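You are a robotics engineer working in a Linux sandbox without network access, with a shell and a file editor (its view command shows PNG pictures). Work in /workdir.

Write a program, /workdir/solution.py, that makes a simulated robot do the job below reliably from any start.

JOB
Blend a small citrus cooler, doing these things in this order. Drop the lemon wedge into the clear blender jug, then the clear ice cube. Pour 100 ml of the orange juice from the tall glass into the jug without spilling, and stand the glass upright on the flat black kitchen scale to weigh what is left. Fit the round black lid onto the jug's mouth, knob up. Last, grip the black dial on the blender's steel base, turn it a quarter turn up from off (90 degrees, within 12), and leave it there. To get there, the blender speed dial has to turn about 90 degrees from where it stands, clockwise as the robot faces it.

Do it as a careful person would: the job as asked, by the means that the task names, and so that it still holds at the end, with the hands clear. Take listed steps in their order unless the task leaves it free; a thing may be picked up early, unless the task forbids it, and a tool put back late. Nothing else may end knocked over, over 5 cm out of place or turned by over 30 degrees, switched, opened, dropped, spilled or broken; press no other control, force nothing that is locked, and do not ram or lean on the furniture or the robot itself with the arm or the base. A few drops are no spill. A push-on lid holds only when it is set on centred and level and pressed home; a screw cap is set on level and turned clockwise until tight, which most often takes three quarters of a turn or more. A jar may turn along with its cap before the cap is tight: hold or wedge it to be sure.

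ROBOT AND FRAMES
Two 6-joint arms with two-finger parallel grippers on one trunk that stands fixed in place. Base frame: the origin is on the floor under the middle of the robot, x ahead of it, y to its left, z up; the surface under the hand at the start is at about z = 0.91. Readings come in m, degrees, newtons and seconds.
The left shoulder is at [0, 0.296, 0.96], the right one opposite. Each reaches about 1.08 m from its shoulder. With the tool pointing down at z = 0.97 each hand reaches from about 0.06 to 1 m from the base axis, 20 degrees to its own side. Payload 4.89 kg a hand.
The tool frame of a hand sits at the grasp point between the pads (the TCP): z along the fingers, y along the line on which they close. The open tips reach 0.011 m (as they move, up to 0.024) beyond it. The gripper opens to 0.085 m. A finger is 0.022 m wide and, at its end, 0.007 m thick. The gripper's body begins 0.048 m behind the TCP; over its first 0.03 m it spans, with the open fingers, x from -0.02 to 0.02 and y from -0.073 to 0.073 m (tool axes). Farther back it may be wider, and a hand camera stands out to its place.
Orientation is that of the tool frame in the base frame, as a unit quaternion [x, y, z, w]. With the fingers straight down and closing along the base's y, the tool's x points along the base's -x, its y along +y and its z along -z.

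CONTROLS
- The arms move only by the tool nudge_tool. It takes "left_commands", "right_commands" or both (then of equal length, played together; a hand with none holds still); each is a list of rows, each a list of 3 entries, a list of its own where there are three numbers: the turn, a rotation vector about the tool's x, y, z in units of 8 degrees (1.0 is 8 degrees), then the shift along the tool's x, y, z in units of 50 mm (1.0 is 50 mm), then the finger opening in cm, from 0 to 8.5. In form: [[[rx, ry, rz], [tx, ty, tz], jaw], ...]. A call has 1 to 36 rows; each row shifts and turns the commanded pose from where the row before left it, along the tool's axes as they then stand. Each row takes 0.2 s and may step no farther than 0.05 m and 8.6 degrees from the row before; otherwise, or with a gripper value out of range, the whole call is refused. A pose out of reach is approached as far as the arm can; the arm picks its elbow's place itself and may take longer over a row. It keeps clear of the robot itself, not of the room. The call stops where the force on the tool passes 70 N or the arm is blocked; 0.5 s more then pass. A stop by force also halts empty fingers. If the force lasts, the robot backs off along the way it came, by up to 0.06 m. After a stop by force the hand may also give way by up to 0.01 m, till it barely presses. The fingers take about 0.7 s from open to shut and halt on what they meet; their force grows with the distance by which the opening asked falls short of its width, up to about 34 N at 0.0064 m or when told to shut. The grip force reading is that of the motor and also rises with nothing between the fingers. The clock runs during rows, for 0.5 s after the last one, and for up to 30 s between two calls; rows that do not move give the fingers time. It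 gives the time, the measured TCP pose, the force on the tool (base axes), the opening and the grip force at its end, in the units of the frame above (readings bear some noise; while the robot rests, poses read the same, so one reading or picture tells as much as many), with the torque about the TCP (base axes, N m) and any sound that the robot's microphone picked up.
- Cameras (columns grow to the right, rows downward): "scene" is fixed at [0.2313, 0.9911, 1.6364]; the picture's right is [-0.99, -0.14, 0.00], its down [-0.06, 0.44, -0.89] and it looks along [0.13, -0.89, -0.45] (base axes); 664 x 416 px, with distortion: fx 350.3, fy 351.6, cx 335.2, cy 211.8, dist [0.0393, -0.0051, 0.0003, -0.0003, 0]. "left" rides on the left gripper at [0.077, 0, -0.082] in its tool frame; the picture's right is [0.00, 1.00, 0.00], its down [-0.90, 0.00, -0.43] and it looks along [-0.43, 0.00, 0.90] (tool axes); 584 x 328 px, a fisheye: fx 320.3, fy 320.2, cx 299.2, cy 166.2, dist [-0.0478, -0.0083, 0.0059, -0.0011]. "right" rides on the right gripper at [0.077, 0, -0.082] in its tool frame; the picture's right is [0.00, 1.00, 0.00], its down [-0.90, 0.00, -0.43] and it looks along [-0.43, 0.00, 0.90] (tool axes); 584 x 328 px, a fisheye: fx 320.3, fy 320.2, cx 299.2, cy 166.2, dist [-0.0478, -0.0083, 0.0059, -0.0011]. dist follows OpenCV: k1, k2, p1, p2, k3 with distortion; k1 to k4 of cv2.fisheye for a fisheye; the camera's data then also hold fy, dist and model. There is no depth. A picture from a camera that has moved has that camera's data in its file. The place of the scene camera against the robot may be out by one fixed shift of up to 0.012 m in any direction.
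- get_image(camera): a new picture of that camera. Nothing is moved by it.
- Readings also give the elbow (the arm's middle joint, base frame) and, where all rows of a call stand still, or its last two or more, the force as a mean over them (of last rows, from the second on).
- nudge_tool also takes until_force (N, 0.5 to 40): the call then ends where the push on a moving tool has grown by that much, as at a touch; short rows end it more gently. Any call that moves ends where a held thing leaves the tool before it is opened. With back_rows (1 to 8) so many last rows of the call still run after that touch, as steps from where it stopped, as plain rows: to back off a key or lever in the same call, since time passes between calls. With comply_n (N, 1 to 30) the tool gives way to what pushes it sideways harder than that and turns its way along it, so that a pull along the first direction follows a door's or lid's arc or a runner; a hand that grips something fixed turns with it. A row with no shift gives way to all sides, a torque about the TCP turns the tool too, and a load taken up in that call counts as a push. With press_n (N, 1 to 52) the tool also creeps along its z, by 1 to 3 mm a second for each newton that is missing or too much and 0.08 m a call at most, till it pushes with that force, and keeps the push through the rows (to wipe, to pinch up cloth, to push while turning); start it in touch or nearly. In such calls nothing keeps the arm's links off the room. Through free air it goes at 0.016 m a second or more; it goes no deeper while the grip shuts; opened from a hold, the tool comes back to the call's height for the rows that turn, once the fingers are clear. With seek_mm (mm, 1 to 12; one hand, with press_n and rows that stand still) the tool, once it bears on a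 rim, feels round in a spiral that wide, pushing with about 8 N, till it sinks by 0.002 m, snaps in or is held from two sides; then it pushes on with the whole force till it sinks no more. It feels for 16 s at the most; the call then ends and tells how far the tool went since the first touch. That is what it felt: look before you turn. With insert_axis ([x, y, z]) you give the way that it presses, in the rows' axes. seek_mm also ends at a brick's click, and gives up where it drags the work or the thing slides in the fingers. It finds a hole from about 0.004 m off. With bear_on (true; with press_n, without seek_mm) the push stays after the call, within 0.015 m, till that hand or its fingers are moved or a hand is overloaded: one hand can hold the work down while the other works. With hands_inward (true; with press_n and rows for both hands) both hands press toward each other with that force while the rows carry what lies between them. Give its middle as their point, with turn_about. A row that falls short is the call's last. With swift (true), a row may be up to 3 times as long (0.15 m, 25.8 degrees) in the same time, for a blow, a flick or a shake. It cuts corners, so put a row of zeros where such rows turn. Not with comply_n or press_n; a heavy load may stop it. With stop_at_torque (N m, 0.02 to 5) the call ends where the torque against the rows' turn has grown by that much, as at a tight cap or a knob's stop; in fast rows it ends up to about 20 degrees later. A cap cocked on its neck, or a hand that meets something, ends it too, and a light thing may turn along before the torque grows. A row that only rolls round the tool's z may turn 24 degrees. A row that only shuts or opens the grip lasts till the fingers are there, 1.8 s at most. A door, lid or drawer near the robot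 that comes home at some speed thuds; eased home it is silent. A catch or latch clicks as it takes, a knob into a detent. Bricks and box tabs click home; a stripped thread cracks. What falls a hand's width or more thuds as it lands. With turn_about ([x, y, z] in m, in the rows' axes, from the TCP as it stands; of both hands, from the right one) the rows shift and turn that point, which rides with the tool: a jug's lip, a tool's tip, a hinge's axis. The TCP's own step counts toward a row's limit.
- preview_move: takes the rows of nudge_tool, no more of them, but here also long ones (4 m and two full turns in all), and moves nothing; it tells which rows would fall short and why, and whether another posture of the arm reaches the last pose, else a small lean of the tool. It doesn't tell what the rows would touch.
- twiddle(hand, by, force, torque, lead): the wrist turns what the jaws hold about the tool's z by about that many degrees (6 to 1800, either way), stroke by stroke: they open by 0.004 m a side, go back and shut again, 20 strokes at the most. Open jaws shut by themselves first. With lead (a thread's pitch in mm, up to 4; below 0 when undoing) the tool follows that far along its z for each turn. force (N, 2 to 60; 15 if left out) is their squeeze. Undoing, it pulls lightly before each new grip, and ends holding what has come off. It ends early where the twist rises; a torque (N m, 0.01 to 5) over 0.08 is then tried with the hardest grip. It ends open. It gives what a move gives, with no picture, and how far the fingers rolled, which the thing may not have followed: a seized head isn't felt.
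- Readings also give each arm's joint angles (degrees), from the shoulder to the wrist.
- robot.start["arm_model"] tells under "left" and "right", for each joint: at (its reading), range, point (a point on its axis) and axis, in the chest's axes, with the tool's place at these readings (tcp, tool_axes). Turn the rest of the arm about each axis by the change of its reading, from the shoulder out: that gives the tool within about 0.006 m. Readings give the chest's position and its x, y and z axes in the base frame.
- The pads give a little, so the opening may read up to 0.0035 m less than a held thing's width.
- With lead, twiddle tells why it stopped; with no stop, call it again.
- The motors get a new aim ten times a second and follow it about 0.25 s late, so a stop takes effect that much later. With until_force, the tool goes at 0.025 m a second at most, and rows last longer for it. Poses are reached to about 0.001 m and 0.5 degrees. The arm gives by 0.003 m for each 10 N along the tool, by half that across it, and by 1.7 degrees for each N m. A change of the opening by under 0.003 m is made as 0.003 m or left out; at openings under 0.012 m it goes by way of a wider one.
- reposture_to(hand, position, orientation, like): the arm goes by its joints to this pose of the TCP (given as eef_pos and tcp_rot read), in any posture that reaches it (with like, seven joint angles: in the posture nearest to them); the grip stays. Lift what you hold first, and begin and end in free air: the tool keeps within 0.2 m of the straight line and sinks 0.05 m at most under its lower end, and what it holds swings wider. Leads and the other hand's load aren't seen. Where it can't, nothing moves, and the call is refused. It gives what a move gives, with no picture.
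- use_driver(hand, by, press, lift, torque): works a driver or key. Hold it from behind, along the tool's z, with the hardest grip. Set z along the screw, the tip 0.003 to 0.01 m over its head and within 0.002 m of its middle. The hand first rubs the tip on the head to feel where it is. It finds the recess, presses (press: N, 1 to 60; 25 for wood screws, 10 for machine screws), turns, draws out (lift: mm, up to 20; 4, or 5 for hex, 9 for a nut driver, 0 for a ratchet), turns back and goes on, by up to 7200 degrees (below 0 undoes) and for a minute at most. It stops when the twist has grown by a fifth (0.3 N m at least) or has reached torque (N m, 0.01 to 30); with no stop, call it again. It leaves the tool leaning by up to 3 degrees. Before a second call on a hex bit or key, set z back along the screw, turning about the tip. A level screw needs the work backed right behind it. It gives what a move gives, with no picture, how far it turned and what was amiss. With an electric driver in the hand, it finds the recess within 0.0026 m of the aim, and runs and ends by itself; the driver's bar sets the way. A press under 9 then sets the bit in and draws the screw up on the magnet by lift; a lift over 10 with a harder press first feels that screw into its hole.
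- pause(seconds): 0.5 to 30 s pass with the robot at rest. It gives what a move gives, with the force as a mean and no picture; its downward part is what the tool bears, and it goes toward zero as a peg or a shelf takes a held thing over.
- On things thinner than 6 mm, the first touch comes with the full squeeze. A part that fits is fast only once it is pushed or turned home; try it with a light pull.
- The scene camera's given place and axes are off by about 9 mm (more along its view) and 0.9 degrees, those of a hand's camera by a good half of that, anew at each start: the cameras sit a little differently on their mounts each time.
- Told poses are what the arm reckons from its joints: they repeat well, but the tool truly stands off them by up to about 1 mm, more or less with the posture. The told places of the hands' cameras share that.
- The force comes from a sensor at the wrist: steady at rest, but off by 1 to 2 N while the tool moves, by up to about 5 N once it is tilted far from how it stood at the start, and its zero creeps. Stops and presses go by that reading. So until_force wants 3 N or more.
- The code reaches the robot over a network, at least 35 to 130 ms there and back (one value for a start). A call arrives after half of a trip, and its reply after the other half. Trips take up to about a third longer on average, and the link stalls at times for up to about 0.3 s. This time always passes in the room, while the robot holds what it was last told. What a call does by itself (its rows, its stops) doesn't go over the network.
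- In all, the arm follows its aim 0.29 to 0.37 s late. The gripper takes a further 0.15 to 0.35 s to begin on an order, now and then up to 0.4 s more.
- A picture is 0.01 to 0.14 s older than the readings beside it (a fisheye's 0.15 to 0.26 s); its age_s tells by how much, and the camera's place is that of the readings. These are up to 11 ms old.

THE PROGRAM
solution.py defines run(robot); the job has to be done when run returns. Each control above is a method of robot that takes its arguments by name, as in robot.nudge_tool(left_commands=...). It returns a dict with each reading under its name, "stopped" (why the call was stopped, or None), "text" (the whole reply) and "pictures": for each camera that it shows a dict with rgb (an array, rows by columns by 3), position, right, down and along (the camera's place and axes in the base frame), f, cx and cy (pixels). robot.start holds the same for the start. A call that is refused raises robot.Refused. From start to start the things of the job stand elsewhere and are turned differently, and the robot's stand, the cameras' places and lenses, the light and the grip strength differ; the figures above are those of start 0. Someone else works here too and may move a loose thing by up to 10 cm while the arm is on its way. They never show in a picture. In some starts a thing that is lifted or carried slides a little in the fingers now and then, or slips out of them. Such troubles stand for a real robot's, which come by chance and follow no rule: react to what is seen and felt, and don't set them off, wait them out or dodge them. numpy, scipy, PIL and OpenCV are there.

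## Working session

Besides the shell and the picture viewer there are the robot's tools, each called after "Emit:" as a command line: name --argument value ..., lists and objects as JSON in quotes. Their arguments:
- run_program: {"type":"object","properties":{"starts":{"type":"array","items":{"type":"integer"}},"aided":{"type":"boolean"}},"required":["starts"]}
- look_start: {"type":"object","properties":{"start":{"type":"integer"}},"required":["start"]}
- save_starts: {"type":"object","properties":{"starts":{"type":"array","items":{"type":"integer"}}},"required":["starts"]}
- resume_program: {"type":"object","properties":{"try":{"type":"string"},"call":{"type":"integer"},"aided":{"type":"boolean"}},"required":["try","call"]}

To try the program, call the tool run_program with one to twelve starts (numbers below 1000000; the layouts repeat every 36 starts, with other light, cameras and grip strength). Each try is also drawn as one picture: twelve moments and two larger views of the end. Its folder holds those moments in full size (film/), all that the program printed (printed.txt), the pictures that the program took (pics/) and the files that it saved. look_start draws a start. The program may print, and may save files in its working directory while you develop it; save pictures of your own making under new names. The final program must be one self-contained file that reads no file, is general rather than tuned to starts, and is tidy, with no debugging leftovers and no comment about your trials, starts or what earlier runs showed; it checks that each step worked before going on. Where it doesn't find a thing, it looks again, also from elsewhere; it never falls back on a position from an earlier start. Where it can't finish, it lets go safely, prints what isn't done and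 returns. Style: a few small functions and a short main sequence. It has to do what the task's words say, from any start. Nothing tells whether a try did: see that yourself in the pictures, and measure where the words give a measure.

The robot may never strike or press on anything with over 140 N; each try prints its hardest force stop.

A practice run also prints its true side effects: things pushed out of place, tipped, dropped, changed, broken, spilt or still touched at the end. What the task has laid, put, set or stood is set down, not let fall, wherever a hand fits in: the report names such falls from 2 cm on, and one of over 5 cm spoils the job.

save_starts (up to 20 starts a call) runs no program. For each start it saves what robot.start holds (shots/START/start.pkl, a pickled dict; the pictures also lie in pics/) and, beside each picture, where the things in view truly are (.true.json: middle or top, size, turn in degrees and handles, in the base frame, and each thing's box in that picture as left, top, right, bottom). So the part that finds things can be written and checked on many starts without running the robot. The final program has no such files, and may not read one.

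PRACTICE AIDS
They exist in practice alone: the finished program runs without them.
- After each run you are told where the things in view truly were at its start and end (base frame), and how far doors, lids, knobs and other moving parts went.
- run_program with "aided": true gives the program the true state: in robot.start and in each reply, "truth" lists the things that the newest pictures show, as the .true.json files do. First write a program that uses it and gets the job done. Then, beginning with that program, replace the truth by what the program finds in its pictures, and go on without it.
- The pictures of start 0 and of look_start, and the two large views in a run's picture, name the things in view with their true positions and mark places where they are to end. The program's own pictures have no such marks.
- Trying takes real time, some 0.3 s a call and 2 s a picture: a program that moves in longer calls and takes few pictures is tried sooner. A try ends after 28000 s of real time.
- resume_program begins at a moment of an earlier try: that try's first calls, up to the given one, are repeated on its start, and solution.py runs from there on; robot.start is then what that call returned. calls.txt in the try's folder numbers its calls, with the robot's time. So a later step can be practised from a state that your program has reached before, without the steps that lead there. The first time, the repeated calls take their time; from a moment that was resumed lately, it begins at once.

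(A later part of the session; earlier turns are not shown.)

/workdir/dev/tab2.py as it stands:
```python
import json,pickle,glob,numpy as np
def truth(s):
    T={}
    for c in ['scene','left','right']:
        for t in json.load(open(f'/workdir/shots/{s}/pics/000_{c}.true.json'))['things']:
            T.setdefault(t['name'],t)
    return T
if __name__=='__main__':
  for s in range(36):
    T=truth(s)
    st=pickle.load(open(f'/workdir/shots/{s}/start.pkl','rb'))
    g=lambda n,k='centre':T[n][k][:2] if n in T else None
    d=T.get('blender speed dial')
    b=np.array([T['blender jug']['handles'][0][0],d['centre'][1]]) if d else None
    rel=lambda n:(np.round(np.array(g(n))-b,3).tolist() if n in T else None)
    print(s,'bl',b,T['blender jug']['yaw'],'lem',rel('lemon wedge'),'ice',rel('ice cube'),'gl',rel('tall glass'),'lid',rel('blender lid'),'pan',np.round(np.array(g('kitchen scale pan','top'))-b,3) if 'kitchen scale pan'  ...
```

```bash
cd /workdir; cat src/f_job.py; cat dev/h1.py
```

```text
# ---------------------------------------------------------------- the job

JUICE_TO_POUR = 100.0
GRIP_HEIGHT = 0.07  # of the fingers over the glass's foot
CLINGING = 28.0  # ml that are still behind the lip when a pour is ended


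def survey(kitchen):
    """Find the things, and bring both arms into their working posture on the way."""
    if kitchen.sight("blender", kitchen.views):
        for name in ("scale", "lid", "glass"):
            kitchen.sight(name, kitchen.views)
    for arm in sorted(kitchen.arms, key=lambda arm: arm.flipped):
        if arm.flipped:
            fronts = [[Pose(np.array([0.32, y * arm.side, z]), arm.pose.R)] for z in (1.44, 1.32) for y in (0.12, 0.08)]
            arm.travel(roomiest(arm, fronts, kitchen.blocks())[0], kitchen.blocks())
            arm.change_posture(TO_HANGING_POSTURE)
        kitchen.go_home(arm)
    kitchen.views += [arm.look() for arm in kitchen.arms]
    for name in ["blender"] + kitchen.loose:
        kitchen.need(name)


def plan_pinch(kitchen, arms, name):
    """The roomiest way to take the lemon or the ice across its width: room, arm, pose and opening."""
    place, blocks, plans = kitchen.places[name], kitchen.blocks(name, "counter"), []
    options = grid((0, 359, 180 if name == "lemon" else 90), (-24, 24, 12), (-24, 36, 12), (-20, 20, 10))
    for arm, opening in product(arms, (0.056, 0.044)):
        poses = []
        for side, askew, lean, cant in options:
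            axes = hanging_hand(place[2] + side + askew, lean, cant)
            lowest = max(np.abs(axes[2]) @ [0.011, gap / 2 + 0.007, tip_reach(gap)] for gap in (0.025, opening))
            poses.append(Pose(at(place[:2] - 0.012 * axes[:2, 2], COUNTER + 0.002 + lowest), axes))
        approach = [backed(pose, distance) for pose in poses for distance in (0, 0.03, 0.06, 0.09)]
        room = arm.clearance(approach, blocks, opening).reshape(len(poses), -1).min(1)
        twist = np.abs((place[2] + options[:, 0] + options[:, 1] - arm.heading_to(place) + 180) % 360 - 180)
        awkward = options[:, 1:]**2 @ [1.5e-5, 4e-6, 6e-5] + 2e-5 * twist + 0.01 * apart(place, arm.shoulder)
        merit = np.minimum(room, 0.018) + 2 * np.minimum(room - 0.007, 0) - awkward + 0.25 * opening
        plans.append((merit.max(), room[merit.argmax()], arm, poses[merit.argmax()], opening))
    return max(plans, key=lambda plan: plan[0])[1:]


def pick_up(kitchen, name):
    """Take the lemon or the ice from the counter; gives the arm that holds it."""
    arm = plan_pinch(kitchen, kitchen.arms, name)[1]
    kitchen.inspect(arm, name)
    room, _, pinch, opening = plan_pinch(kitchen, [arm], name)
    if room < -0.003:
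        raise Trouble(f"there is no room for the fingers round the {name}")
    arm.jaws(opening)
    arm.travel(backed(pinch, 0.09), kitchen.blocks())
    if name == "lemon" and kitchen.has_moved(arm, name, 0.01):
        raise Trouble(f"the {name} has been moved")
    arm.go(backed(pinch, 0.04), speed=0.1)
    if arm.feel(pinch, 5) and arm.distance(pinch) > 0.006:
        raise Trouble(f"the fingers met something beside the {name}")
    arm.grip(name, (0.01, 0.04), np.array([[0, 0, 0.012, 0.036]]))
    arm.go(backed(pinch, 0.09), speed=0.1)
    if not arm.holding:
        raise Trouble(f"the {name} slipped out of the fingers")
    return arm


def drop_in_jug(kitchen, name):
    arm, jug = pick_up(kitchen, name), kitchen.blender
    blocks = kitchen.blocks(name)
    poses = [Pose(at(jug, JUG_TOP + 0.035), hanging_hand(arm.heading_to(jug), lean)) for lean in (15, 30, 45)]
    over = poses[(arm.clearance([raised(pose, 0.06) for pose in poses], blocks) > 0).argmax()]
    try:
        arm.travel(raised(over, 0.05), blocks)
        arm.go(over, speed=0.1)
    except Trouble:
        if arm.holding or apart(arm.pose.p, jug) > JUG_RADIUS:
            raise
    held = arm.holding
    arm.release(0.05)
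    arm.go(raised(over, 0.05))
    del kitchen.places[name]
    kitchen.overlook()
    if kitchen.sight(name, kitchen.views) if held else kitchen.find(name):
        raise Trouble(f"the {name} missed the jug")
    kitchen.take_off_counter(name)


def juice_in_glass(depth):
    """The ml of juice that stand this deep in the upright glass."""
    return 1e6 * np.pi * depth * (bore(0)**2 + bore(0) * bore(depth) + bore(depth)**2) / 3


def tilt_for(millilitres):
    """The tilt at which so much juice just reaches the glass's lip."""
    tilts, below_rim = np.arange(5, 90, 0.5), np.linspace(0, GLASS_DEPTH, 200)
    radius = bore(GLASS_DEPTH - below_rim)
    dry = np.clip((bore(GLASS_DEPTH) - below_rim / np.tan(np.radians(tilts))[:, None]) / radius, -1, 1)
    held = 1e6 * GLASS_DEPTH * np.mean(radius**2 * (np.arccos(dry) - dry * np.sqrt(1 - dry**2)), axis=1)
    return np.interp(-millilitres, -held, tilts)


def roomiest(arm, ways, blocks, gap=None):
    """Of several ways, each a list of poses, the first that has ample room, else the one with the most."""
    room = np.array([arm.clearance(way, blocks, gap).min() for way in ways])
    if room.max() < 0:
        raise Trouble(f"there is no room for the {arm.name} hand")
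    return ways[(np.minimum(room, 0.025) - 0.0003 * np.arange(len(ways))).argmax()]


def level_approaches(place, headings):
    return [[backed(Pose(place, level_hand(heading)), distance) for distance in (0.09, 0.06, 0.03, 0)]
            for heading in headings]


def take_glass(kitchen):
    arm = kitchen.right
    if not arm.flipped:
        kitchen.overlook()
        arm.change_posture(TO_LEVEL_POSTURE)
    for _ in range(4):
        before = kitchen.places["glass"]
        ways = level_approaches(at(before, COUNTER + GRIP_HEIGHT), (0, 10, -10, 20, -20, 30, -30, 40, 50, 60))
        way = roomiest(arm, ways, kitchen.blocks("glass", "counter"))
        for stand, shift in ((raised(backed(way[0], 0.03), 0.05), 0.015), (way[0], 0.006)):
            arm.travel(stand, kitchen.blocks())
            if not kitchen.sight("glass", [arm.look()], 0.13):
                raise Trouble("the glass is not where it seemed to be")
            if apart(before, kitchen.places["glass"]) > shift:
                break
        else:
            grasp = Pose(at(kitchen.places["glass"], COUNTER + GRIP_HEIGHT), way[0].R)
            arm.go(backed(grasp, 0.06), speed=0.1)
            if arm.feel(grasp, 4):
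                raise Trouble("the fingers met something beside the glass")
            arm.grip("glass", (0.055, 0.068), np.array([[x, 0, 0, 0.037] for x in np.linspace(-0.05, 0.06, 7)]))
            return arm.go(raised(grasp, 0.06), speed=0.1, ease=True)
    raise Trouble("the glass does not stay in its place")


def depth_in_hand(arm):
    """How deep the juice seems to be in the glass that the hand holds upright."""
    arm.wait(1.5)
    depth, score = fit_depth(arm.look(), arm.pose.p - GRIP_HEIGHT * UP)
    if score < 0.3 or not arm.holding:
        raise Trouble("the juice does not show in the hand")
    return depth


def pouring_pose(jug, heading, tilt):
    """The hand's pose that holds the glass at this tilt, its lip over the middle of the jug."""
    axes = level_hand(heading, roll=tilt)
    lip = at(jug, JUG_TOP + 0.028 + 0.145 * np.cos(np.radians(tilt)))
    return Pose(lip - axes @ [GLASS_HEIGHT - GRIP_HEIGHT, GLASS_RADIUS, 0], axes)


def pour(kitchen):
    """Tilt the glass to where the right amount is left in it; measure, and top up if too little has gone."""
    arm, jug = kitchen.right, kitchen.blender
    blocks = kitchen.blocks("glass")
    depth = kitchen.places["glass"][2]
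    if kitchen.juice_to_keep is None:
        kitchen.juice_to_keep = juice_in_glass(depth) - JUICE_TO_POUR
    ways = [[pouring_pose(jug, heading, tilt) for tilt in range(0, 81, 10)] for heading in (45, 55, 35, 25, 15)]
    heading = heading_of(roomiest(arm, ways, blocks)[0].R[:, 2])
    last = tilt_for(kitchen.juice_to_keep - CLINGING)
    for top_ups in range(4):
        if juice_in_glass(depth) < kitchen.juice_to_keep + 10:
            return
        if top_ups > 2:
            raise Trouble("too little juice has gone into the jug")
        arm.travel(pouring_pose(jug, heading, 0), blocks, speed=0.12, spin=25)
        before, first = depth_in_hand(arm), tilt_for(juice_in_glass(depth)) - 6
        arm.move([pouring_pose(jug, heading, tilt) for tilt in np.r_[np.linspace(0, first, 19)[1:], [first] * 3]])
        tilts = np.r_[np.linspace(first, last, 19)[1:], [last] * 10, last - np.cumsum([3, 6, 7, 7, 6])]
        arm.move([pouring_pose(jug, heading, tilt) for tilt in tilts])
        arm.move([pouring_pose(jug, heading, tilt) for tilt in np.linspace(tilts[-1], 0, 15)[1:]])
        depth -= before - depth_in_hand(arm)
        last += np.clip(0.9 * (tilt_for(kitchen.juice_to_keep) - tilt_for(juice_in_glass(depth))), 0, 5)


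def stand_on_scale(kitchen):
    arm = kitchen.right
    stands = [[Pose(kitchen.pan - 0.24 * toward(heading) + (GRIP_HEIGHT + 0.04) * UP, level_hand(heading + 35))]
              for heading in (-40, -30, -50)]
    arm.travel(roomiest(arm, stands, kitchen.blocks("glass"))[0], kitchen.blocks("glass"), speed=0.12, spin=25)
    kitchen.has_moved(arm, "scale", 0.015)
    pan = kitchen.pan + GRIP_HEIGHT * UP
    ways = level_approaches(pan, (-25, -15, -35, -5, -45, 5, 15))
    way = roomiest(arm, ways, kitchen.blocks("glass", "scale", "counter"), OPEN)
    arm.travel(raised(way[-1], 0.04), kitchen.blocks("glass"), speed=0.12, spin=25)
    if not arm.feel(raised(way[-1], -0.012), 4, speed=0.012) or not arm.holding:
        raise Trouble("the glass did not come to stand on the scale")
    arm.release(OPEN)
    kitchen.take_off_counter("glass")
    kitchen.loose.remove("scale")
    kitchen.places["weighed glass"] = pan
    arm.go(backed(arm.pose, 0.09), speed=0.08)
    with suppress(Trouble):
        arm.travel(raised(backed(arm.pose, 0.07), 0.03), kitchen.blocks())
    row, score = fit_juice([arm.look()], pan[:2] + grid((-0.016, 0.016, 0.004), (-0.016, 0.016, 0.004)), PAN_TOP)
    if score < 0.25 or apart(row, pan) > 0.02:
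        print("The glass was set on the scale, but the camera does not confirm it.")
    print(f"{kitchen.juice_to_keep + JUICE_TO_POUR - juice_in_glass(row[2]):.0f} ml of juice are in the jug.")


def pour_and_weigh(kitchen):
    take_glass(kitchen)
    pour(kitchen)
    stand_on_scale(kitchen)


def take_lid(kitchen):
    arm = kitchen.left
    kitchen.inspect(arm, "lid")
    headings = arm.heading_to(kitchen.blender) + np.array([0, 15, -15, 30, -30, 45, -45, -60])
    ways = [[backed(Pose(at(kitchen.places["lid"], LID_TOP + 0.0215), hanging_hand(heading, 15)), distance)
             for distance in (0.12, 0.08, 0.05, 0)] for heading in headings]
    way = roomiest(arm, ways, kitchen.blocks("lid", "counter"), 0.075)
    arm.jaws(0.075)
    arm.travel(way[2], kitchen.blocks())
    if kitchen.has_moved(arm, "lid", 0.004):
        raise Trouble("the lid has been moved")
    if arm.feel(way[3], 5) and arm.distance(way[3]) > 0.005:
        raise Trouble("the fingers met something beside the lid's knob")
    rim = at(kitchen.places["lid"], COUNTER + 0.018) + 0.055 * toward(np.arange(0, 360, 30))
    arm.grip("lid's knob", (0.045, 0.057), np.c_[(rim - arm.pose.p) @ arm.pose.R, np.full(len(rim), 0.022)])
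    arm.go(raised(arm.pose, 0.08), speed=0.1)


def lid_in_hand(arm, underside):
    """Where the middle of the lid's underside is in the tool's axes, from about there and a picture."""
    expected = arm.pose.p + arm.pose.R @ underside
    place, score = fit_lid([arm.look()], expected[:2] + grid((-0.012, 0.012, 0.006), (-0.012, 0.012, 0.006)), expected[2])
    if not arm.holding:
        raise Trouble("the lid slipped out of the fingers")
    return arm.pose.R.T @ (at(place, expected[2]) - arm.pose.p) if score > 0.5 else underside


def fit_lid_on_jug(kitchen):
    arm = kitchen.left
    kitchen.overlook()
    kitchen.sight("blender", [kitchen.close_look(arm, at(kitchen.blender - [DIAL_OUT, 0], DIAL_HEIGHT), -10, 0.22, "blender")], 0.012)
    take_lid(kitchen)
    underside = lid_in_hand(arm, arm.taken_at.R.T @ (at(kitchen.places["lid"], COUNTER) - arm.taken_at.p))
    axes = Rotation.from_euler("z", arm.heading_to(kitchen.blender) - heading_of(arm.pose.R[:, 2]),
                               degrees=True).as_matrix() @ arm.taken_at.R
    seat = Pose(at(kitchen.blender, JUG_TOP - LID_PLUG) - axes @ underside, axes)
    arm.travel(raised(seat, 0.045), kitchen.blocks("lid"), speed=0.15)
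    if not arm.feel(raised(seat, -0.01), 8, speed=0.015) or not arm.holding:
        raise Trouble("the lid did not meet the jug")
    down = (axes.T @ -UP).tolist()
    if arm.pose.p[2] > seat.p[2] + 0.006:
        arm.follow([arm.pose] * 3, press_n=15, seek_mm=6, insert_axis=down)
    arm.follow([arm.pose] * 8, press_n=25, insert_axis=down)
    if arm.pose.p[2] > seat.p[2] + 0.003:
        arm.go(raised(seat, 0.045), speed=0.05)
        raise Trouble("the lid does not go home")
    arm.release(0.075)
    kitchen.take_off_counter("lid")
    kitchen.places["fitted lid"] = kitchen.blender
    arm.go(backed(arm.pose, 0.06), speed=0.1)


def turn_dial(kitchen):
    """Turn the dial until its stripe points a quarter turn clockwise from off."""
    arm = kitchen.right
    kitchen.go_home(kitchen.left)
    axes = level_hand(0, DIAL_SLOPE)
    turned = 0.0
    for _ in range(4):
        arm.travel(backed(Pose(at(kitchen.blender - [DIAL_OUT, 0], DIAL_HEIGHT), axes), 0.1), kitchen.blocks())
        view = arm.look()
        kitchen.sight("blender", [view], 0.012)
        pointer, score = fit_pointer(view, kitchen.blender)
        turned = pointer if score > 0.4 else turned
        if abs(turned - 90) < 6:
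            return
        plate = backed(Pose(at(kitchen.blender - [DIAL_OUT, 0], DIAL_HEIGHT), axes), 0.017)
        arm.jaws(0.046)
        arm.go(backed(plate, 0.03), speed=0.1)
        if not arm.feel(backed(plate, -0.008), 4, speed=0.015) or arm.distance(plate) > 0.009:
            raise Trouble("the fingers did not find the dial's plate")
        arm.go(backed(arm.pose, 0.005), speed=0.03)
        arm.grip("dial", (0.028, 0.038))
        arm.taken_at = None
        roll = 90 - (turned if abs(turned) > 6 else 0)
        arm.follow(line(arm.pose, Pose(arm.pose.p, level_hand(0, DIAL_SLOPE, roll)), spin=25))
        turned = 90.0
        arm.release(0.05)
        arm.go(Pose(backed(arm.pose, 0.01).p, axes))
        arm.go(backed(plate, 0.08), speed=0.1)
        arm.jaws(OPEN)
    raise Trouble("the dial does not stay at a quarter turn")


def persist(kitchen, step, thing, refused):
    """Do a step; after trouble put down what is held, look round anew and try again."""
    for attempt in range(4):
        try:
            if attempt:
                kitchen.overlook()
                if thing in kitchen.loose:
                    kitchen.need(thing)
                elif thing:
                    return True
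            step(kitchen)
            return True
        except (Trouble, refused) as trouble:
            print(f"Trouble: {trouble}.")
            for arm in kitchen.arms:
                with suppress(Trouble, refused):
                    kitchen.put_down(arm)
    return False


def run(robot):
    kitchen = Kitchen(robot)
    steps = [("find the things", survey, None),
             ("drop the lemon wedge into the jug", partial(drop_in_jug, name="lemon"), "lemon"),
             ("drop the ice cube into the jug", partial(drop_in_jug, name="ice"), "ice"),
             ("pour the juice and stand the glass on the scale", pour_and_weigh, "glass"),
             ("fit the lid", fit_lid_on_jug, "lid"),
             ("turn the dial", turn_dial, None)]
    while steps and persist(kitchen, *steps[0][1:], robot.Refused):
        steps.pop(0)
    for arm in kitchen.arms:
        with suppress(Trouble, robot.Refused):
            kitchen.go_home(arm)
    print("Not done: " + "; ".join(what for what, *_ in steps) + "." if steps else "The job is done.")


import pickle, time, traceback
class Dev:
    def __init__(s, robot):
        s.r=robot; s.start=robot.start; s.Refused=robot.Refused; s.T={}; s.log=[]; s.last=robot.start; s.n=0; s.out=open('dev.txt','w'); s.note(robot.start)
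    def say(s,*a): print('%d %.0f'%(s.n,s.last['t']),*a,file=s.out,flush=True)
    def note(s,rep):
        if 'left_eef_pos' in rep: s.last=rep
        for t in rep.get('truth') or []: s.T[t['name']]=t
        for cam,pic in (rep.get('pictures') or {}).items():
            if cam=='scene': continue
            tag='/'.join(f.name for f in traceback.extract_stack() if f.name in STEPS)
            s.log.append(dict(tag=tag,hand=cam,pic=dict(pic,rgb=np.asarray(pic['rgb'],np.uint8)),p=s.last[cam+'_eef_pos'],q=s.last[cam+'_tcp_rot'],gap=s.last[cam+'_finger_gap'],t=s.last['t'],truth=dict(s.T)))
            s.say('pic',len(s.log)-1,cam,tag)
        return rep
    def __getattr__(s,n):
        def call(**k):
            s.n+=1; rep=s.note(getattr(s.r,n)(**k))
            extra=[l for l in rep['text'].split('\n') if l and not l.startswith(('left_','right_','chest','t:','left joints','right joints','taken'))]
            opts={a:b for a,b in k.items() if a in('until_force','press_n','seek_mm')}
            if n=='preview_move':
                if 'short' in rep['text']: s.say(' PREVIEW',rep['text'])
                return rep
            h='left' if 'left_commands' in k else 'right'
            if extra or opts or (n=='nudge_tool' and len(k[h+'_commands'])==1): s.say(' >',h,opts,rep.get(h+'_eef_pos'),rep.get(h+'_finger_gap'),rep.get(h+'_wrist_force'),[e[:130] if "by as much" in e else e for e in extra])
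            return rep
        return call
    def save(s):
        with open('log.pkl','wb') as f: pickle.dump(s.log,f)
STEPS='survey find inspect has_moved overlook drop_in_jug take_glass depth_in_hand stand_on_scale fit_lid_on_jug lid_in_hand turn_dial'.split()
np.set_printoptions(precision=4,suppress=True,linewidth=200)
def trace(dev):
    import builtins
    g=globals(); names=dict(lemon='lemon wedge',ice='ice cube',juice='tall glass',lid='blender lid')
    def wrap(n):
        f=g[n]
        def w(*a,**k):
            r=f(*a,**k); e=''
            if n[4:] in names and names[n[4:]] in dev.T and r[0] is not None: e='err %s'%((r[0][:2]-dev.T[names[n[4:]]]['centre'][:2])*1000).round(1)
            if n=='plan_pinch': dev.say('  ',n,round(r[0],4),r[1].name,r[2].p,r[2].R[:,2].round(2),r[2].R[:,0].round(2),r[3])
            else: dev.say('  ',n,len(a[0]) if isinstance(a[0],list) else '',*((r[0],round(r[1],2)) if isinstance(r,tuple) else (r,)),e)
            return r
        g[n]=w
    for n in 'fit_blender fit_scale fit_lid fit_juice fit_lemon fit_ice fit_pointer plan_pinch fit_depth juice_in_glass'.split(): wrap(n)
    for k,v in FINDERS.items(): FINDERS[k]=(g[v[0].__name__],*v[1:])
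    g['print']=lambda *a,**k:(builtins.print(*a,**k) if k else (builtins.print(*a),dev.say('PRINT',*a)))
job=run
def run(robot):
    dev=Dev(robot); trace(dev)
    try: job(dev)
    finally: dev.say('end'); dev.save()
```

```bash
cd /workdir; grep -n -E "take_glass|depth_in_hand|fit_depth|PRINT|juice_in" runs/017_start403/dev.txt | cut -c1-200 | head -40; echo ----; grep -n -E "take_glass|depth_in_hand|fit_depth|PRINT|juice_in" runs/017_start407/dev.txt | cut -c1-200| head -40; echo ---; cat runs/018_start403/printed.txt | cut -c1-250 | head -60; cat dev/r3.py; cat dev/smoke.py; cat dev/v1.py
```

```text
49:82 100 pic 11 left take_glass/overlook
50:84 101 pic 12 right take_glass/overlook
54:91 112 pic 13 right take_glass
56:96 115 pic 14 right take_glass
60:103 124    juice_in_glass  204.0656867157265 
61:103 124    juice_in_glass  204.0656867157265 
62:109 134 pic 15 right depth_in_hand
63:109 134    fit_depth  0.03820000000000002 0.57 
64:109 134    juice_in_glass  204.0656867157265 
65:118 153 pic 16 right depth_in_hand
66:118 153    fit_depth  0.09680000000000004 0.11 
67:118 153 PRINT Trouble: the juice does not show in the hand.
77:138 177 pic 19 right take_glass
79:143 180 pic 20 right take_glass
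83:150 190    juice_in_glass  108.93023682562323 
91:170 204    juice_in_glass  112.09229570362287 
92:170 204 PRINT 92 ml of juice are in the jug.
109:207 242 PRINT Trouble: the lid did not meet the jug.
135:260 305 PRINT Trouble: the lid did not meet the jug.
159:309 366 PRINT Trouble: the lid did not meet the jug.
181:351 414 PRINT Trouble: the left hand did not get where it was sent (stopped in row 5 (left hand): the held thing left the tool; the commanded pose is now the measured one).
186:363 428 PRINT Not done: fit the lid; turn the dial.
----
53:93 106 pic 13 left take_glass/overlook
54:95 107 pic 14 right take_glass/overlook
58:102 118 pic 15 right take_glass
60:107 120 pic 16 right take_glass
64:114 129    juice_in_glass  202.02440779496337 
65:114 129    juice_in_glass  202.02440779496337 
66:120 138 pic 17 right depth_in_hand
67:120 138    fit_depth  0.054600000000000024 0.65 
68:120 138    juice_in_glass  202.02440779496337 
70:129 157 pic 18 right depth_in_hand
71:129 157    fit_depth  0.017000000000000008 0.58 
72:129 157    juice_in_glass  103.63677423677319 
73:129 157    juice_in_glass  103.63677423677319 
81:149 176    juice_in_glass  107.66775244540838 
82:149 176 PRINT 94 ml of juice are in the jug.
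99:186 211 PRINT Trouble: the lid did not meet the jug.
124:237 270 PRINT Trouble: the lid did not meet the jug.
149:288 328 PRINT Trouble: the lid did not meet the jug.
175:341 386 PRINT Trouble: the lid did not meet the jug.
180:354 408 PRINT Not done: fit the lid; turn the dial.
---
start 121.7 [ 0.403 -0.145  0.98 ] grip 0.07 tilt 0 0.0611 22.5 [-1.6, 1.3, 1.7] None
0.02 123.0 [ 0.402 -0.145  1.   ] grip 0.0901 tilt 0 0.0614 0.5 [-1.4, 0.5, 0.1] None
0.04 124.3 [ 0.403 -0.145  1.019] grip 0.0911 tilt 0 0.0625 23.2 [-1.6, 1.0, -3.3] None
0.06 125.6 [ 0.402 -0.145  1.041] grip 0.0906 tilt 0 0.0625 23.1 [-1.8, 1.0, -3.6] None
0.09 127.0 [ 0.403 -0.145  1.07 ] grip 0.0912 tilt 0 0.0625 23.7 [-1.7, 0.5, -3.2] None
0.12 128.4 [ 0.402 -0.145  1.1  ] grip 0.091 tilt 0 0.0625 22.9 [-1.9, 0.9, -3.0] None
0.16 129.9 [ 0.402 -0.145  1.139] grip 0.0914 tilt 0 0.0625 23.1 [-1.7, 1.1, -4.1] None
0.2 131.4 [ 0.403 -0.144  1.18 ] grip 0.0912 tilt 0 0.0625 22.9 [-2.1, -0.2, -3.9] None
0.25 133.2 [ 0.402 -0.145  1.23 ] grip 0.0905 tilt 0 0.0625 23.2 [-2.2, 1.1, -3.7] None
0.3 134.9 [ 0.402 -0.145  1.28 ] grip 0.0912 tilt 0 0.0625 22.6 [-1.3, 0.8, -3.1] None
ud 137.6 [ 0.404 -0.145  1.2  ] grip 0.0908 tilt 0 0.0625 22.4 [-2.4, 0.0, -2.6] None
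ud 140.4 [ 0.402 -0.145  1.28 ] grip 0.0913 tilt 0 0.0625 23.2 [-1.6, 0.9, -3.4] None
ud 143.1 [ 0.404 -0.145  1.2  ] grip 0.0906 tilt 0 0.0625 22.8 [-1.7, 1.1, -2.7] None
ud 145.8 [ 0.401 -0.145  1.28 ] grip 0.0912 tilt 0 0.0625 22.4 [-1.7, 0.6, -4.1] None
ud 148.6 [ 0.403 -0.145  1.2  ] grip 0.0914 tilt 0 0.0625 22.7 [-1.8, 1.1, -3.2] None
ud 151.1 [ 0.403 -0.145  1.279] grip 0.0918 tilt 1 0.0622 22.6 [-2.3, 0.5, -3.8] None
ud 153.7 [ 0.402 -0.145  1.2  ] grip 0.0922 tilt 0 0.0622 23.2 [-2.1, 0.5, -3.0] None
ud 156.2 [ 0.403 -0.145  1.28 ] grip 0.0918 tilt 0 0.0622 22.7 [-2.2, 1.3, -4.1] None

def run(robot):
    a=Arm(robot,'right'); a.opening=0; p0=a.pose
    def show(tag):
        im=robot.get_image(camera='right'); t=[t for t in im.get('truth') or [] if t['name']=='tall glass']
        r=a.reply
        print(tag,r['t'],a.pose.p.round(3),'grip',round(a.pose.p[2]-t[0]['centre'][2]+0.075,4) if t else None,'tilt',t[0]['tilt'] if t else None,a.gap,r['right_grasp_force'],r['right_wrist_force'],r['stopped'])
    show('start')
    for h in (0.02,0.04,0.06,0.09,0.12,0.16,0.2,0.25,0.3):
        a.follow(line(a.pose,raised(p0,h),speed=0.08)); show(h)
    for i in range(8):
        a.follow(line(a.pose,raised(p0,0.3-0.08*(1-i%2)),speed=0.05)); show('ud')
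"whole job on the mock, with the finders replaced by the truth"
import sys,time
exec(open('data.py').read())
import mock
exec(open('h1.py').read()) if 'dev' in sys.argv else None
def smoke(n):
    r=mock.Mock(n); T=r.T; B=np.array(T['blender speed dial']['pivot'][:2])+[0.081,0]
    TR=dict(blender=B,scale=np.r_[B+[-0.022,-0.32],0],lid=np.array(T['blender lid']['centre'][:2]),glass=np.r_[T['tall glass']['centre'][:2],0.0805],
        lemon=lemon_truth(T['lemon wedge']),ice=np.r_[T['ice cube']['centre'][:2],T['ice cube'].get('yaw',0)])
    g=globals(); gone=set(); state=dict(d=[0.0805,0.041],p=[0,90])
    def sight(self,name,views,reach=None):
        if name in('lemon','ice') and name not in self.places and name in gone: return False
        gone.add(name); self.places[name]=TR[name]; return True
    Kitchen.sight=sight; Arm.view=lambda s,r:None
    g['fit_depth']=lambda *a:(state['d'].pop(0),0.6); g['fit_pointer']=lambda *a:(state['p'].pop(0),0.7)
    g['fit_juice']=lambda v,pl,b:(np.r_[pl.mean(0),0.041],0.6); g['fit_lid']=lambda v,pl,b:(pl.mean(0),0.7)
    feel=Arm.feel
    def f(s,goal,force,speed=0.025):
        touch=speed<0.02
        feel(s,Pose(goal.p-0.01*unit(goal.p-s.pose.p)*touch*.8,goal.R),force,speed); return touch
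    Arm.feel=f; t=time.time(); print('start',n,end=' ')
    run(r); print('   sim',round(r.st['t']),'cpu',round(time.time()-t),flush=True); Arm.feel=feel
for n in sys.argv[1:]:
    if n.isdigit(): smoke(int(n))
from data import *
ims=[];lab=[]
for run in sys.argv[1].split(','):
    log=pickle.load(open(f'/workdir/runs/{run}/log.pkl','rb'))
    for i,e in enumerate(log):
        if e['tag'] in sys.argv[4:] or str(i) in sys.argv[4:]: ims.append(e['pic']['rgb'][:,:,::-1]); lab.append(f"{run[9:]} {i} {e['tag']}")
cv2.imwrite('v.png',tile(ims,int(sys.argv[2]),float(sys.argv[3]),lab))
```

```bash
cd /workdir; cut -c1-220 runs/017_start409/dev.txt | head -150; cat dev/t4.py; cat dev/mock.py
```

```text
0 0 pic 0 right 
0 0 pic 1 left 
0 0    fit_blender 2 [0.5527 0.1184] 0.5 
0 0    fit_scale 2 [ 0.5307 -0.2009 -0.9375] 0.66 
0 0    fit_lid 2 [0.3734 0.3554] 0.9 err [ 0.4 -0.6]
0 0    fit_juice 2 [ 0.4929 -0.0489  0.0775] 0.59 err [2.9 1.1]
8 10 pic 2 left survey
10 12 pic 3 right survey
10 12    fit_blender 4 [0.5525 0.1178] 0.55 
10 12    fit_scale 4 [ 0.531  -0.2022 -0.1875] 0.67 
10 12    fit_lid 4 [0.3736 0.3547] 0.92 err [ 0.6 -1.3]
10 12    fit_juice 4 [ 0.4915 -0.0517  0.0805] 0.6 err [ 1.5 -1.7]
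10 12    fit_lemon 4 [ 0.6154 -0.0191 47.143 ] 0.42 err [11.4 -4.1]
15 24 pic 4 left survey/find
15 24    fit_lemon 5 [  0.6034  -0.0353 133.9306] 0.21 err [ -0.6 -20.3]
20 28 pic 5 left survey/find
20 28    fit_lemon 6 [  0.6034  -0.0353 133.9306] 0.21 err [ -0.6 -20.3]
25 32 pic 6 left survey/find
25 32    fit_lemon 7 [  0.6034  -0.0353 133.9306] 0.21 err [ -0.6 -20.3]
33 38 pic 7 right survey/find
33 38    fit_lemon 8 [  0.6034  -0.0353 133.9306] 0.21 err [ -0.6 -20.3]
38 42 pic 8 right survey/find
38 42    fit_lemon 9 [  0.6034  -0.0353 133.9306] 0.21 err [ -0.6 -20.3]
43 46 pic 9 right survey/find
43 46    fit_lemon 10 [  0.6034  -0.0353 133.9306] 0.21 err [ -0.6 -20.3]
51 53 pic 10 left survey/find
51 53    fit_lemon 11 [  0.6034  -0.0353 133.9306] 0.21 err [ -0.6 -20.3]
56 57 pic 11 left survey/find
56 57    fit_lemon 12 [  0.6034  -0.0353 133.9306] 0.21 err [ -0.6 -20.3]
61 62 pic 12 left survey/find
61 62    fit_lemon 13 [  0.6034  -0.0353 133.9306] 0.21 err [ -0.6 -20.3]
66 66  > left {} [0.3198, 0.3605, 1.3405] 0.0853 [0.0, -0.6, -0.8] []
71 70 pic 13 right survey/find
71 70    fit_lemon 14 [  0.6034  -0.0353 133.9306] 0.21 err [ -0.6 -20.3]
76 74 pic 14 right survey/find
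76 74    fit_lemon 15 [  0.6048  -0.0172 264.0434] 0.56 err [ 0.8 -2.2]
76 74    fit_ice 15 [ 0.5508  0.3156 24.    ] 0.33 err [-0.2  0.6]
76 74    plan_pinch 0.0101 right [ 0.6045 -0.0197  0.9372] [ 0.02  0.21 -0.98] [-0.1  -0.97 -0.21] 0.056
76 74 PRINT Trouble: there is no clear way for the right hand.
81 90 pic 15 left overlook
83 91 pic 16 right overlook
83 91    fit_scale 2 [ 0.5298 -0.2029 -0.75  ] 0.68 
83 91    fit_lid 2 [0.3726 0.3556] 0.89 err [-0.4 -0.4]
83 91    fit_juice 2 [ 0.4895 -0.0529  0.0795] 0.64 err [-0.5 -2.9]
83 91    fit_lemon 2 None 0.0 
88 96 pic 17 left find
88 96    fit_lemon 3 [  0.6105  -0.0515 141.2718] 0.17 err [  6.5 -36.5]
93 99 pic 18 left find
93 99    fit_lemon 4 [  0.6105  -0.0515 141.2718] 0.17 err [  6.5 -36.5]
98 102 pic 19 left find
98 102    fit_lemon 5 [  0.6105  -0.0515 141.2718] 0.17 err [  6.5 -36.5]
106 108 pic 20 right find
106 108    fit_lemon 6 [  0.6105  -0.0515 141.2718] 0.17 err [  6.5 -36.5]
111 111 pic 21 right find
111 111    fit_lemon 7 [ 0.5923 -0.0158 -2.6382] 0.42 err [-11.7  -0.8]
116 116 pic 22 right find
116 116    fit_lemon 8 [ 0.5923 -0.0158 -2.6382] 0.42 err [-11.7  -0.8]
124 122 pic 23 left find
124 122    fit_lemon 9 [ 0.5923 -0.0158 -2.6382] 0.42 err [-11.7  -0.8]
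129 125 pic 24 left find
129 125    fit_lemon 10 [ 0.5923 -0.0158 -2.6382] 0.42 err [-11.7  -0.8]
134 129 pic 25 left find
134 129    fit_lemon 11 [ 0.5923 -0.0158 -2.6382] 0.42 err [-11.7  -0.8]
142 136 pic 26 right find
142 136    fit_lemon 12 [ 0.5923 -0.0158 -2.6382] 0.42 err [-11.7  -0.8]
147 140 pic 27 right find
147 140    fit_lemon 13 [  0.6026  -0.0173 261.3775] 0.51 err [-1.4 -2.3]
147 140    plan_pinch 0.0098 right [ 0.6022 -0.0198  0.9372] [ 0.03  0.21 -0.98] [-0.15 -0.97 -0.21] 0.056
147 140 PRINT Trouble: there is no clear way for the right hand.
152 150 pic 28 left overlook
154 151 pic 29 right overlook
154 151    fit_scale 2 [ 0.53   -0.2027 -0.375 ] 0.67 
154 151    fit_lid 2 [0.3723 0.3554] 0.92 err [-0.7 -0.6]
154 151    fit_juice 2 [ 0.4893 -0.0522  0.08  ] 0.64 err [-0.7 -2.2]
154 151    fit_lemon 2 None 0.0 
159 156 pic 30 left find
159 156    fit_lemon 3 [  0.6128  -0.0557 140.8216] 0.29 err [  8.8 -40.7]
164 159 pic 31 left find
164 159    fit_lemon 4 [  0.6128  -0.0557 140.8216] 0.29 err [  8.8 -40.7]
169 162 pic 32 left find
169 162    fit_lemon 5 [  0.6128  -0.0557 140.8216] 0.29 err [  8.8 -40.7]
177 168 pic 33 right find
177 168    fit_lemon 6 [  0.6128  -0.0557 140.8216] 0.29 err [  8.8 -40.7]
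182 171 pic 34 right find
182 171    fit_lemon 7 [  0.6128  -0.0557 140.8216] 0.29 err [  8.8 -40.7]
187 176 pic 35 right find
187 176    fit_lemon 8 [  0.6128  -0.0557 140.8216] 0.29 err [  8.8 -40.7]
195 182 pic 36 left find
195 182    fit_lemon 9 [  0.6128  -0.0557 140.8216] 0.29 err [  8.8 -40.7]
200 188  > left {} [0.5072, 0.3642, 1.1169] 0.0853 [-0.1, 0.0, 0.0] []
202 189 pic 37 left find
202 189    fit_lemon 10 [  0.6128  -0.0557 140.8216] 0.29 err [  8.8 -40.7]
207 192 pic 38 left find
207 192    fit_lemon 11 [  0.6128  -0.0557 140.8216] 0.29 err [  8.8 -40.7]
215 199 pic 39 right find
215 199    fit_lemon 12 [  0.6128  -0.0557 140.8216] 0.29 err [  8.8 -40.7]
220 203 pic 40 right find
220 203    fit_lemon 13 [  0.6036  -0.0168 267.6911] 0.62 err [-0.4 -1.8]
220 203    plan_pinch 0.0102 right [ 0.6035 -0.0193  0.9372] [ 0.01  0.21 -0.98] [-0.04 -0.98 -0.21] 0.056
220 203 PRINT Trouble: there is no clear way for the right hand.
225 215 pic 41 left overlook
227 216 pic 42 right overlook
227 216    fit_scale 2 [ 0.5305 -0.2014  0.    ] 0.67 
227 216    fit_lid 2 [0.373  0.3564] 0.92 err [0.  0.4]
227 216    fit_juice 2 [ 0.4898 -0.0519  0.08  ] 0.64 err [-0.2 -1.9]
227 216    fit_lemon 2 None 0.0 
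232 221 pic 43 left find
232 221    fit_lemon 3 [   0.6104   -0.053  -218.9302] 0.21 err [  6.4 -38. ]
237 224 pic 44 left find
237 224    fit_lemon 4 [   0.6104   -0.053  -218.9302] 0.21 err [  6.4 -38. ]
242 227 pic 45 left find
242 227    fit_lemon 5 [   0.6104   -0.053  -218.9302] 0.21 err [  6.4 -38. ]
250 234 pic 46 right find
250 234    fit_lemon 6 [   0.6104   -0.053  -218.9302] 0.21 err [  6.4 -38. ]
255 237 pic 47 right find
255 237    fit_lemon 7 [  0.589   -0.0173 167.0976] 0.48 err [-15.   -2.3]
255 237    plan_pinch 0.015 right [ 0.5959 -0.0189  0.9374] [-0.57  0.13 -0.81] [ 0.79 -0.18 -0.59] 0.056
260 241 pic 48 right drop_in_jug/inspect
260 241    fit_lemon 1 None 0.0 
262 242 pic 49 right drop_in_jug/inspect
262 242    fit_lemon 1 None 0.0 
264 243 pic 50 right drop_in_jug/inspect
264 243    fit_lemon 1 None 0.0 
266 244 pic 51 right drop_in_jug/inspect
266 244    fit_lemon 1 None 0.0 
266 244 PRINT Trouble: the lemon is not where it seemed to be.
269 247 PRINT Not done: drop the lemon wedge into the jug; drop the ice cube into the jug; pour the juice and stand the glass on the scale; fit the lid; turn the dial.
269 247 end
from data import *
from mock import Mock
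import time
def kit(n):
    r=Mock(n); k=Kitchen(r); T=r.T; B=np.array(T['blender speed dial']['pivot'][:2])+[0.081,0]
    k.places=dict(blender=B,scale=np.r_[B+[-0.022,-0.32],0],lid=np.array(T['blender lid']['centre'][:2]),glass=np.r_[T['tall glass']['centre'][:2],0.08])
    return r,k
if __name__=='__main__':
  for n in (373,229):
    r,k=kit(n); a=k.right; bl=k.blocks(); g=Pose(np.array([0.3,-0.12,1.44]),a.pose.R)
    print(a.clearance([a.pose,g],bl))
    for z in (0.97,1.07,1.12,1.2,1.3,1.4): print(z,[a.clearance([Pose(np.array([x,y,z]),a.pose.R) for x in (0.63,0.57,0.5,0.42,0.34)],bl).round(3) for y in (-0.135,-0.08,-0.2)])
"kinematic stand-in for the robot: checks limits with the real arm model, no pictures"
import sys,pickle,numpy as np; sys.path.insert(0,'/workdir/dev')
from scipy.spatial.transform import Rotation as Rot
from kin import fk,ik,AM
from tab2 import truth
class Refused(Exception): pass
class Mock:
    Refused=Refused
    def __init__(s,n,check=True):
        s.start=pickle.load(open(f'/workdir/shots/{n}/start.pkl','rb')); s.T=truth(n); s.start['truth']=list(s.T.values()); s.st={k:v for k,v in s.start.items() if k!='pictures'}; s.st['text']=''; s.st['stopped']=None; s.check=check; s.warn=set(); s.hold={}
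    def nudge_tool(s,**k):
        s.st=dict(s.st)
        for h in('left','right'):
            rows=k.get(h+'_commands')
            if not rows: continue
            assert len(rows)<=36
            p=np.array(s.st[h+'_eef_pos']);R=Rot.from_quat(s.st[h+'_tcp_rot']).as_matrix(); q=np.array(s.st[h+'_joint angles'],float)
            for r,t,j in rows:
                assert np.linalg.norm(r)*8<=8.6 and np.linalg.norm(t)<=1 and 0<=j<=8.5+1e-9,(r,t,j)
                p=p+R@np.array(t)*.05; R=R@Rot.from_rotvec(np.radians(np.array(r)*8)).as_matrix()
                s.st['t']+=0.2 if 'until_force' not in k else max(0.2,np.linalg.norm(t)*2)
                if s.check:
                    q0=q.copy(); q0[3]=max(q0[3],8); q,e=ik(h,p,R,q0); rg=np.array(AM[h]['range'])
                    if e>0.02 or np.any(q<rg[:,0]-.5) or np.any(q>rg[:,1]+.5): print('  LIMIT',h,p.round(3),q.round(),round(e,3))
            s.st[h+'_eef_pos']=p.tolist(); s.st[h+'_tcp_rot']=Rot.from_matrix(R).as_quat().tolist(); s.st[h+'_joint angles']=q.tolist()
            if j>0: s.hold[h]=None
            elif not s.hold.get(h): s.hold[h]=0.03 if p[2]<0.948 else 0.0515 if p[2]<0.97 else 0.0336 if abs(p[1]-s.T['blender speed dial']['centre'][1])<0.01 else 0.0624
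            s.st[h+'_finger_gap']=s.hold[h] or j/100
        s.st['t']+=0.6
        return s.st
    def reposture_to(s,hand,position,orientation,like):
        s.st=dict(s.st); q,e=ik(hand,np.array(position),Rot.from_quat(orientation).as_matrix(),like); s.st['t']+=5
        s.st.update({hand+'_eef_pos':position,hand+'_tcp_rot':orientation,hand+'_joint angles':q.tolist()}); return s.st
    def preview_move(s,**k):
        assert all(len(v)<=36 for v in k.values()); return dict(text='')
    def get_image(s,camera): return dict(text='',pictures={camera:s.start['pictures'][camera]})
    def pause(s,seconds): s.st['t']+=seconds; return s.st
```

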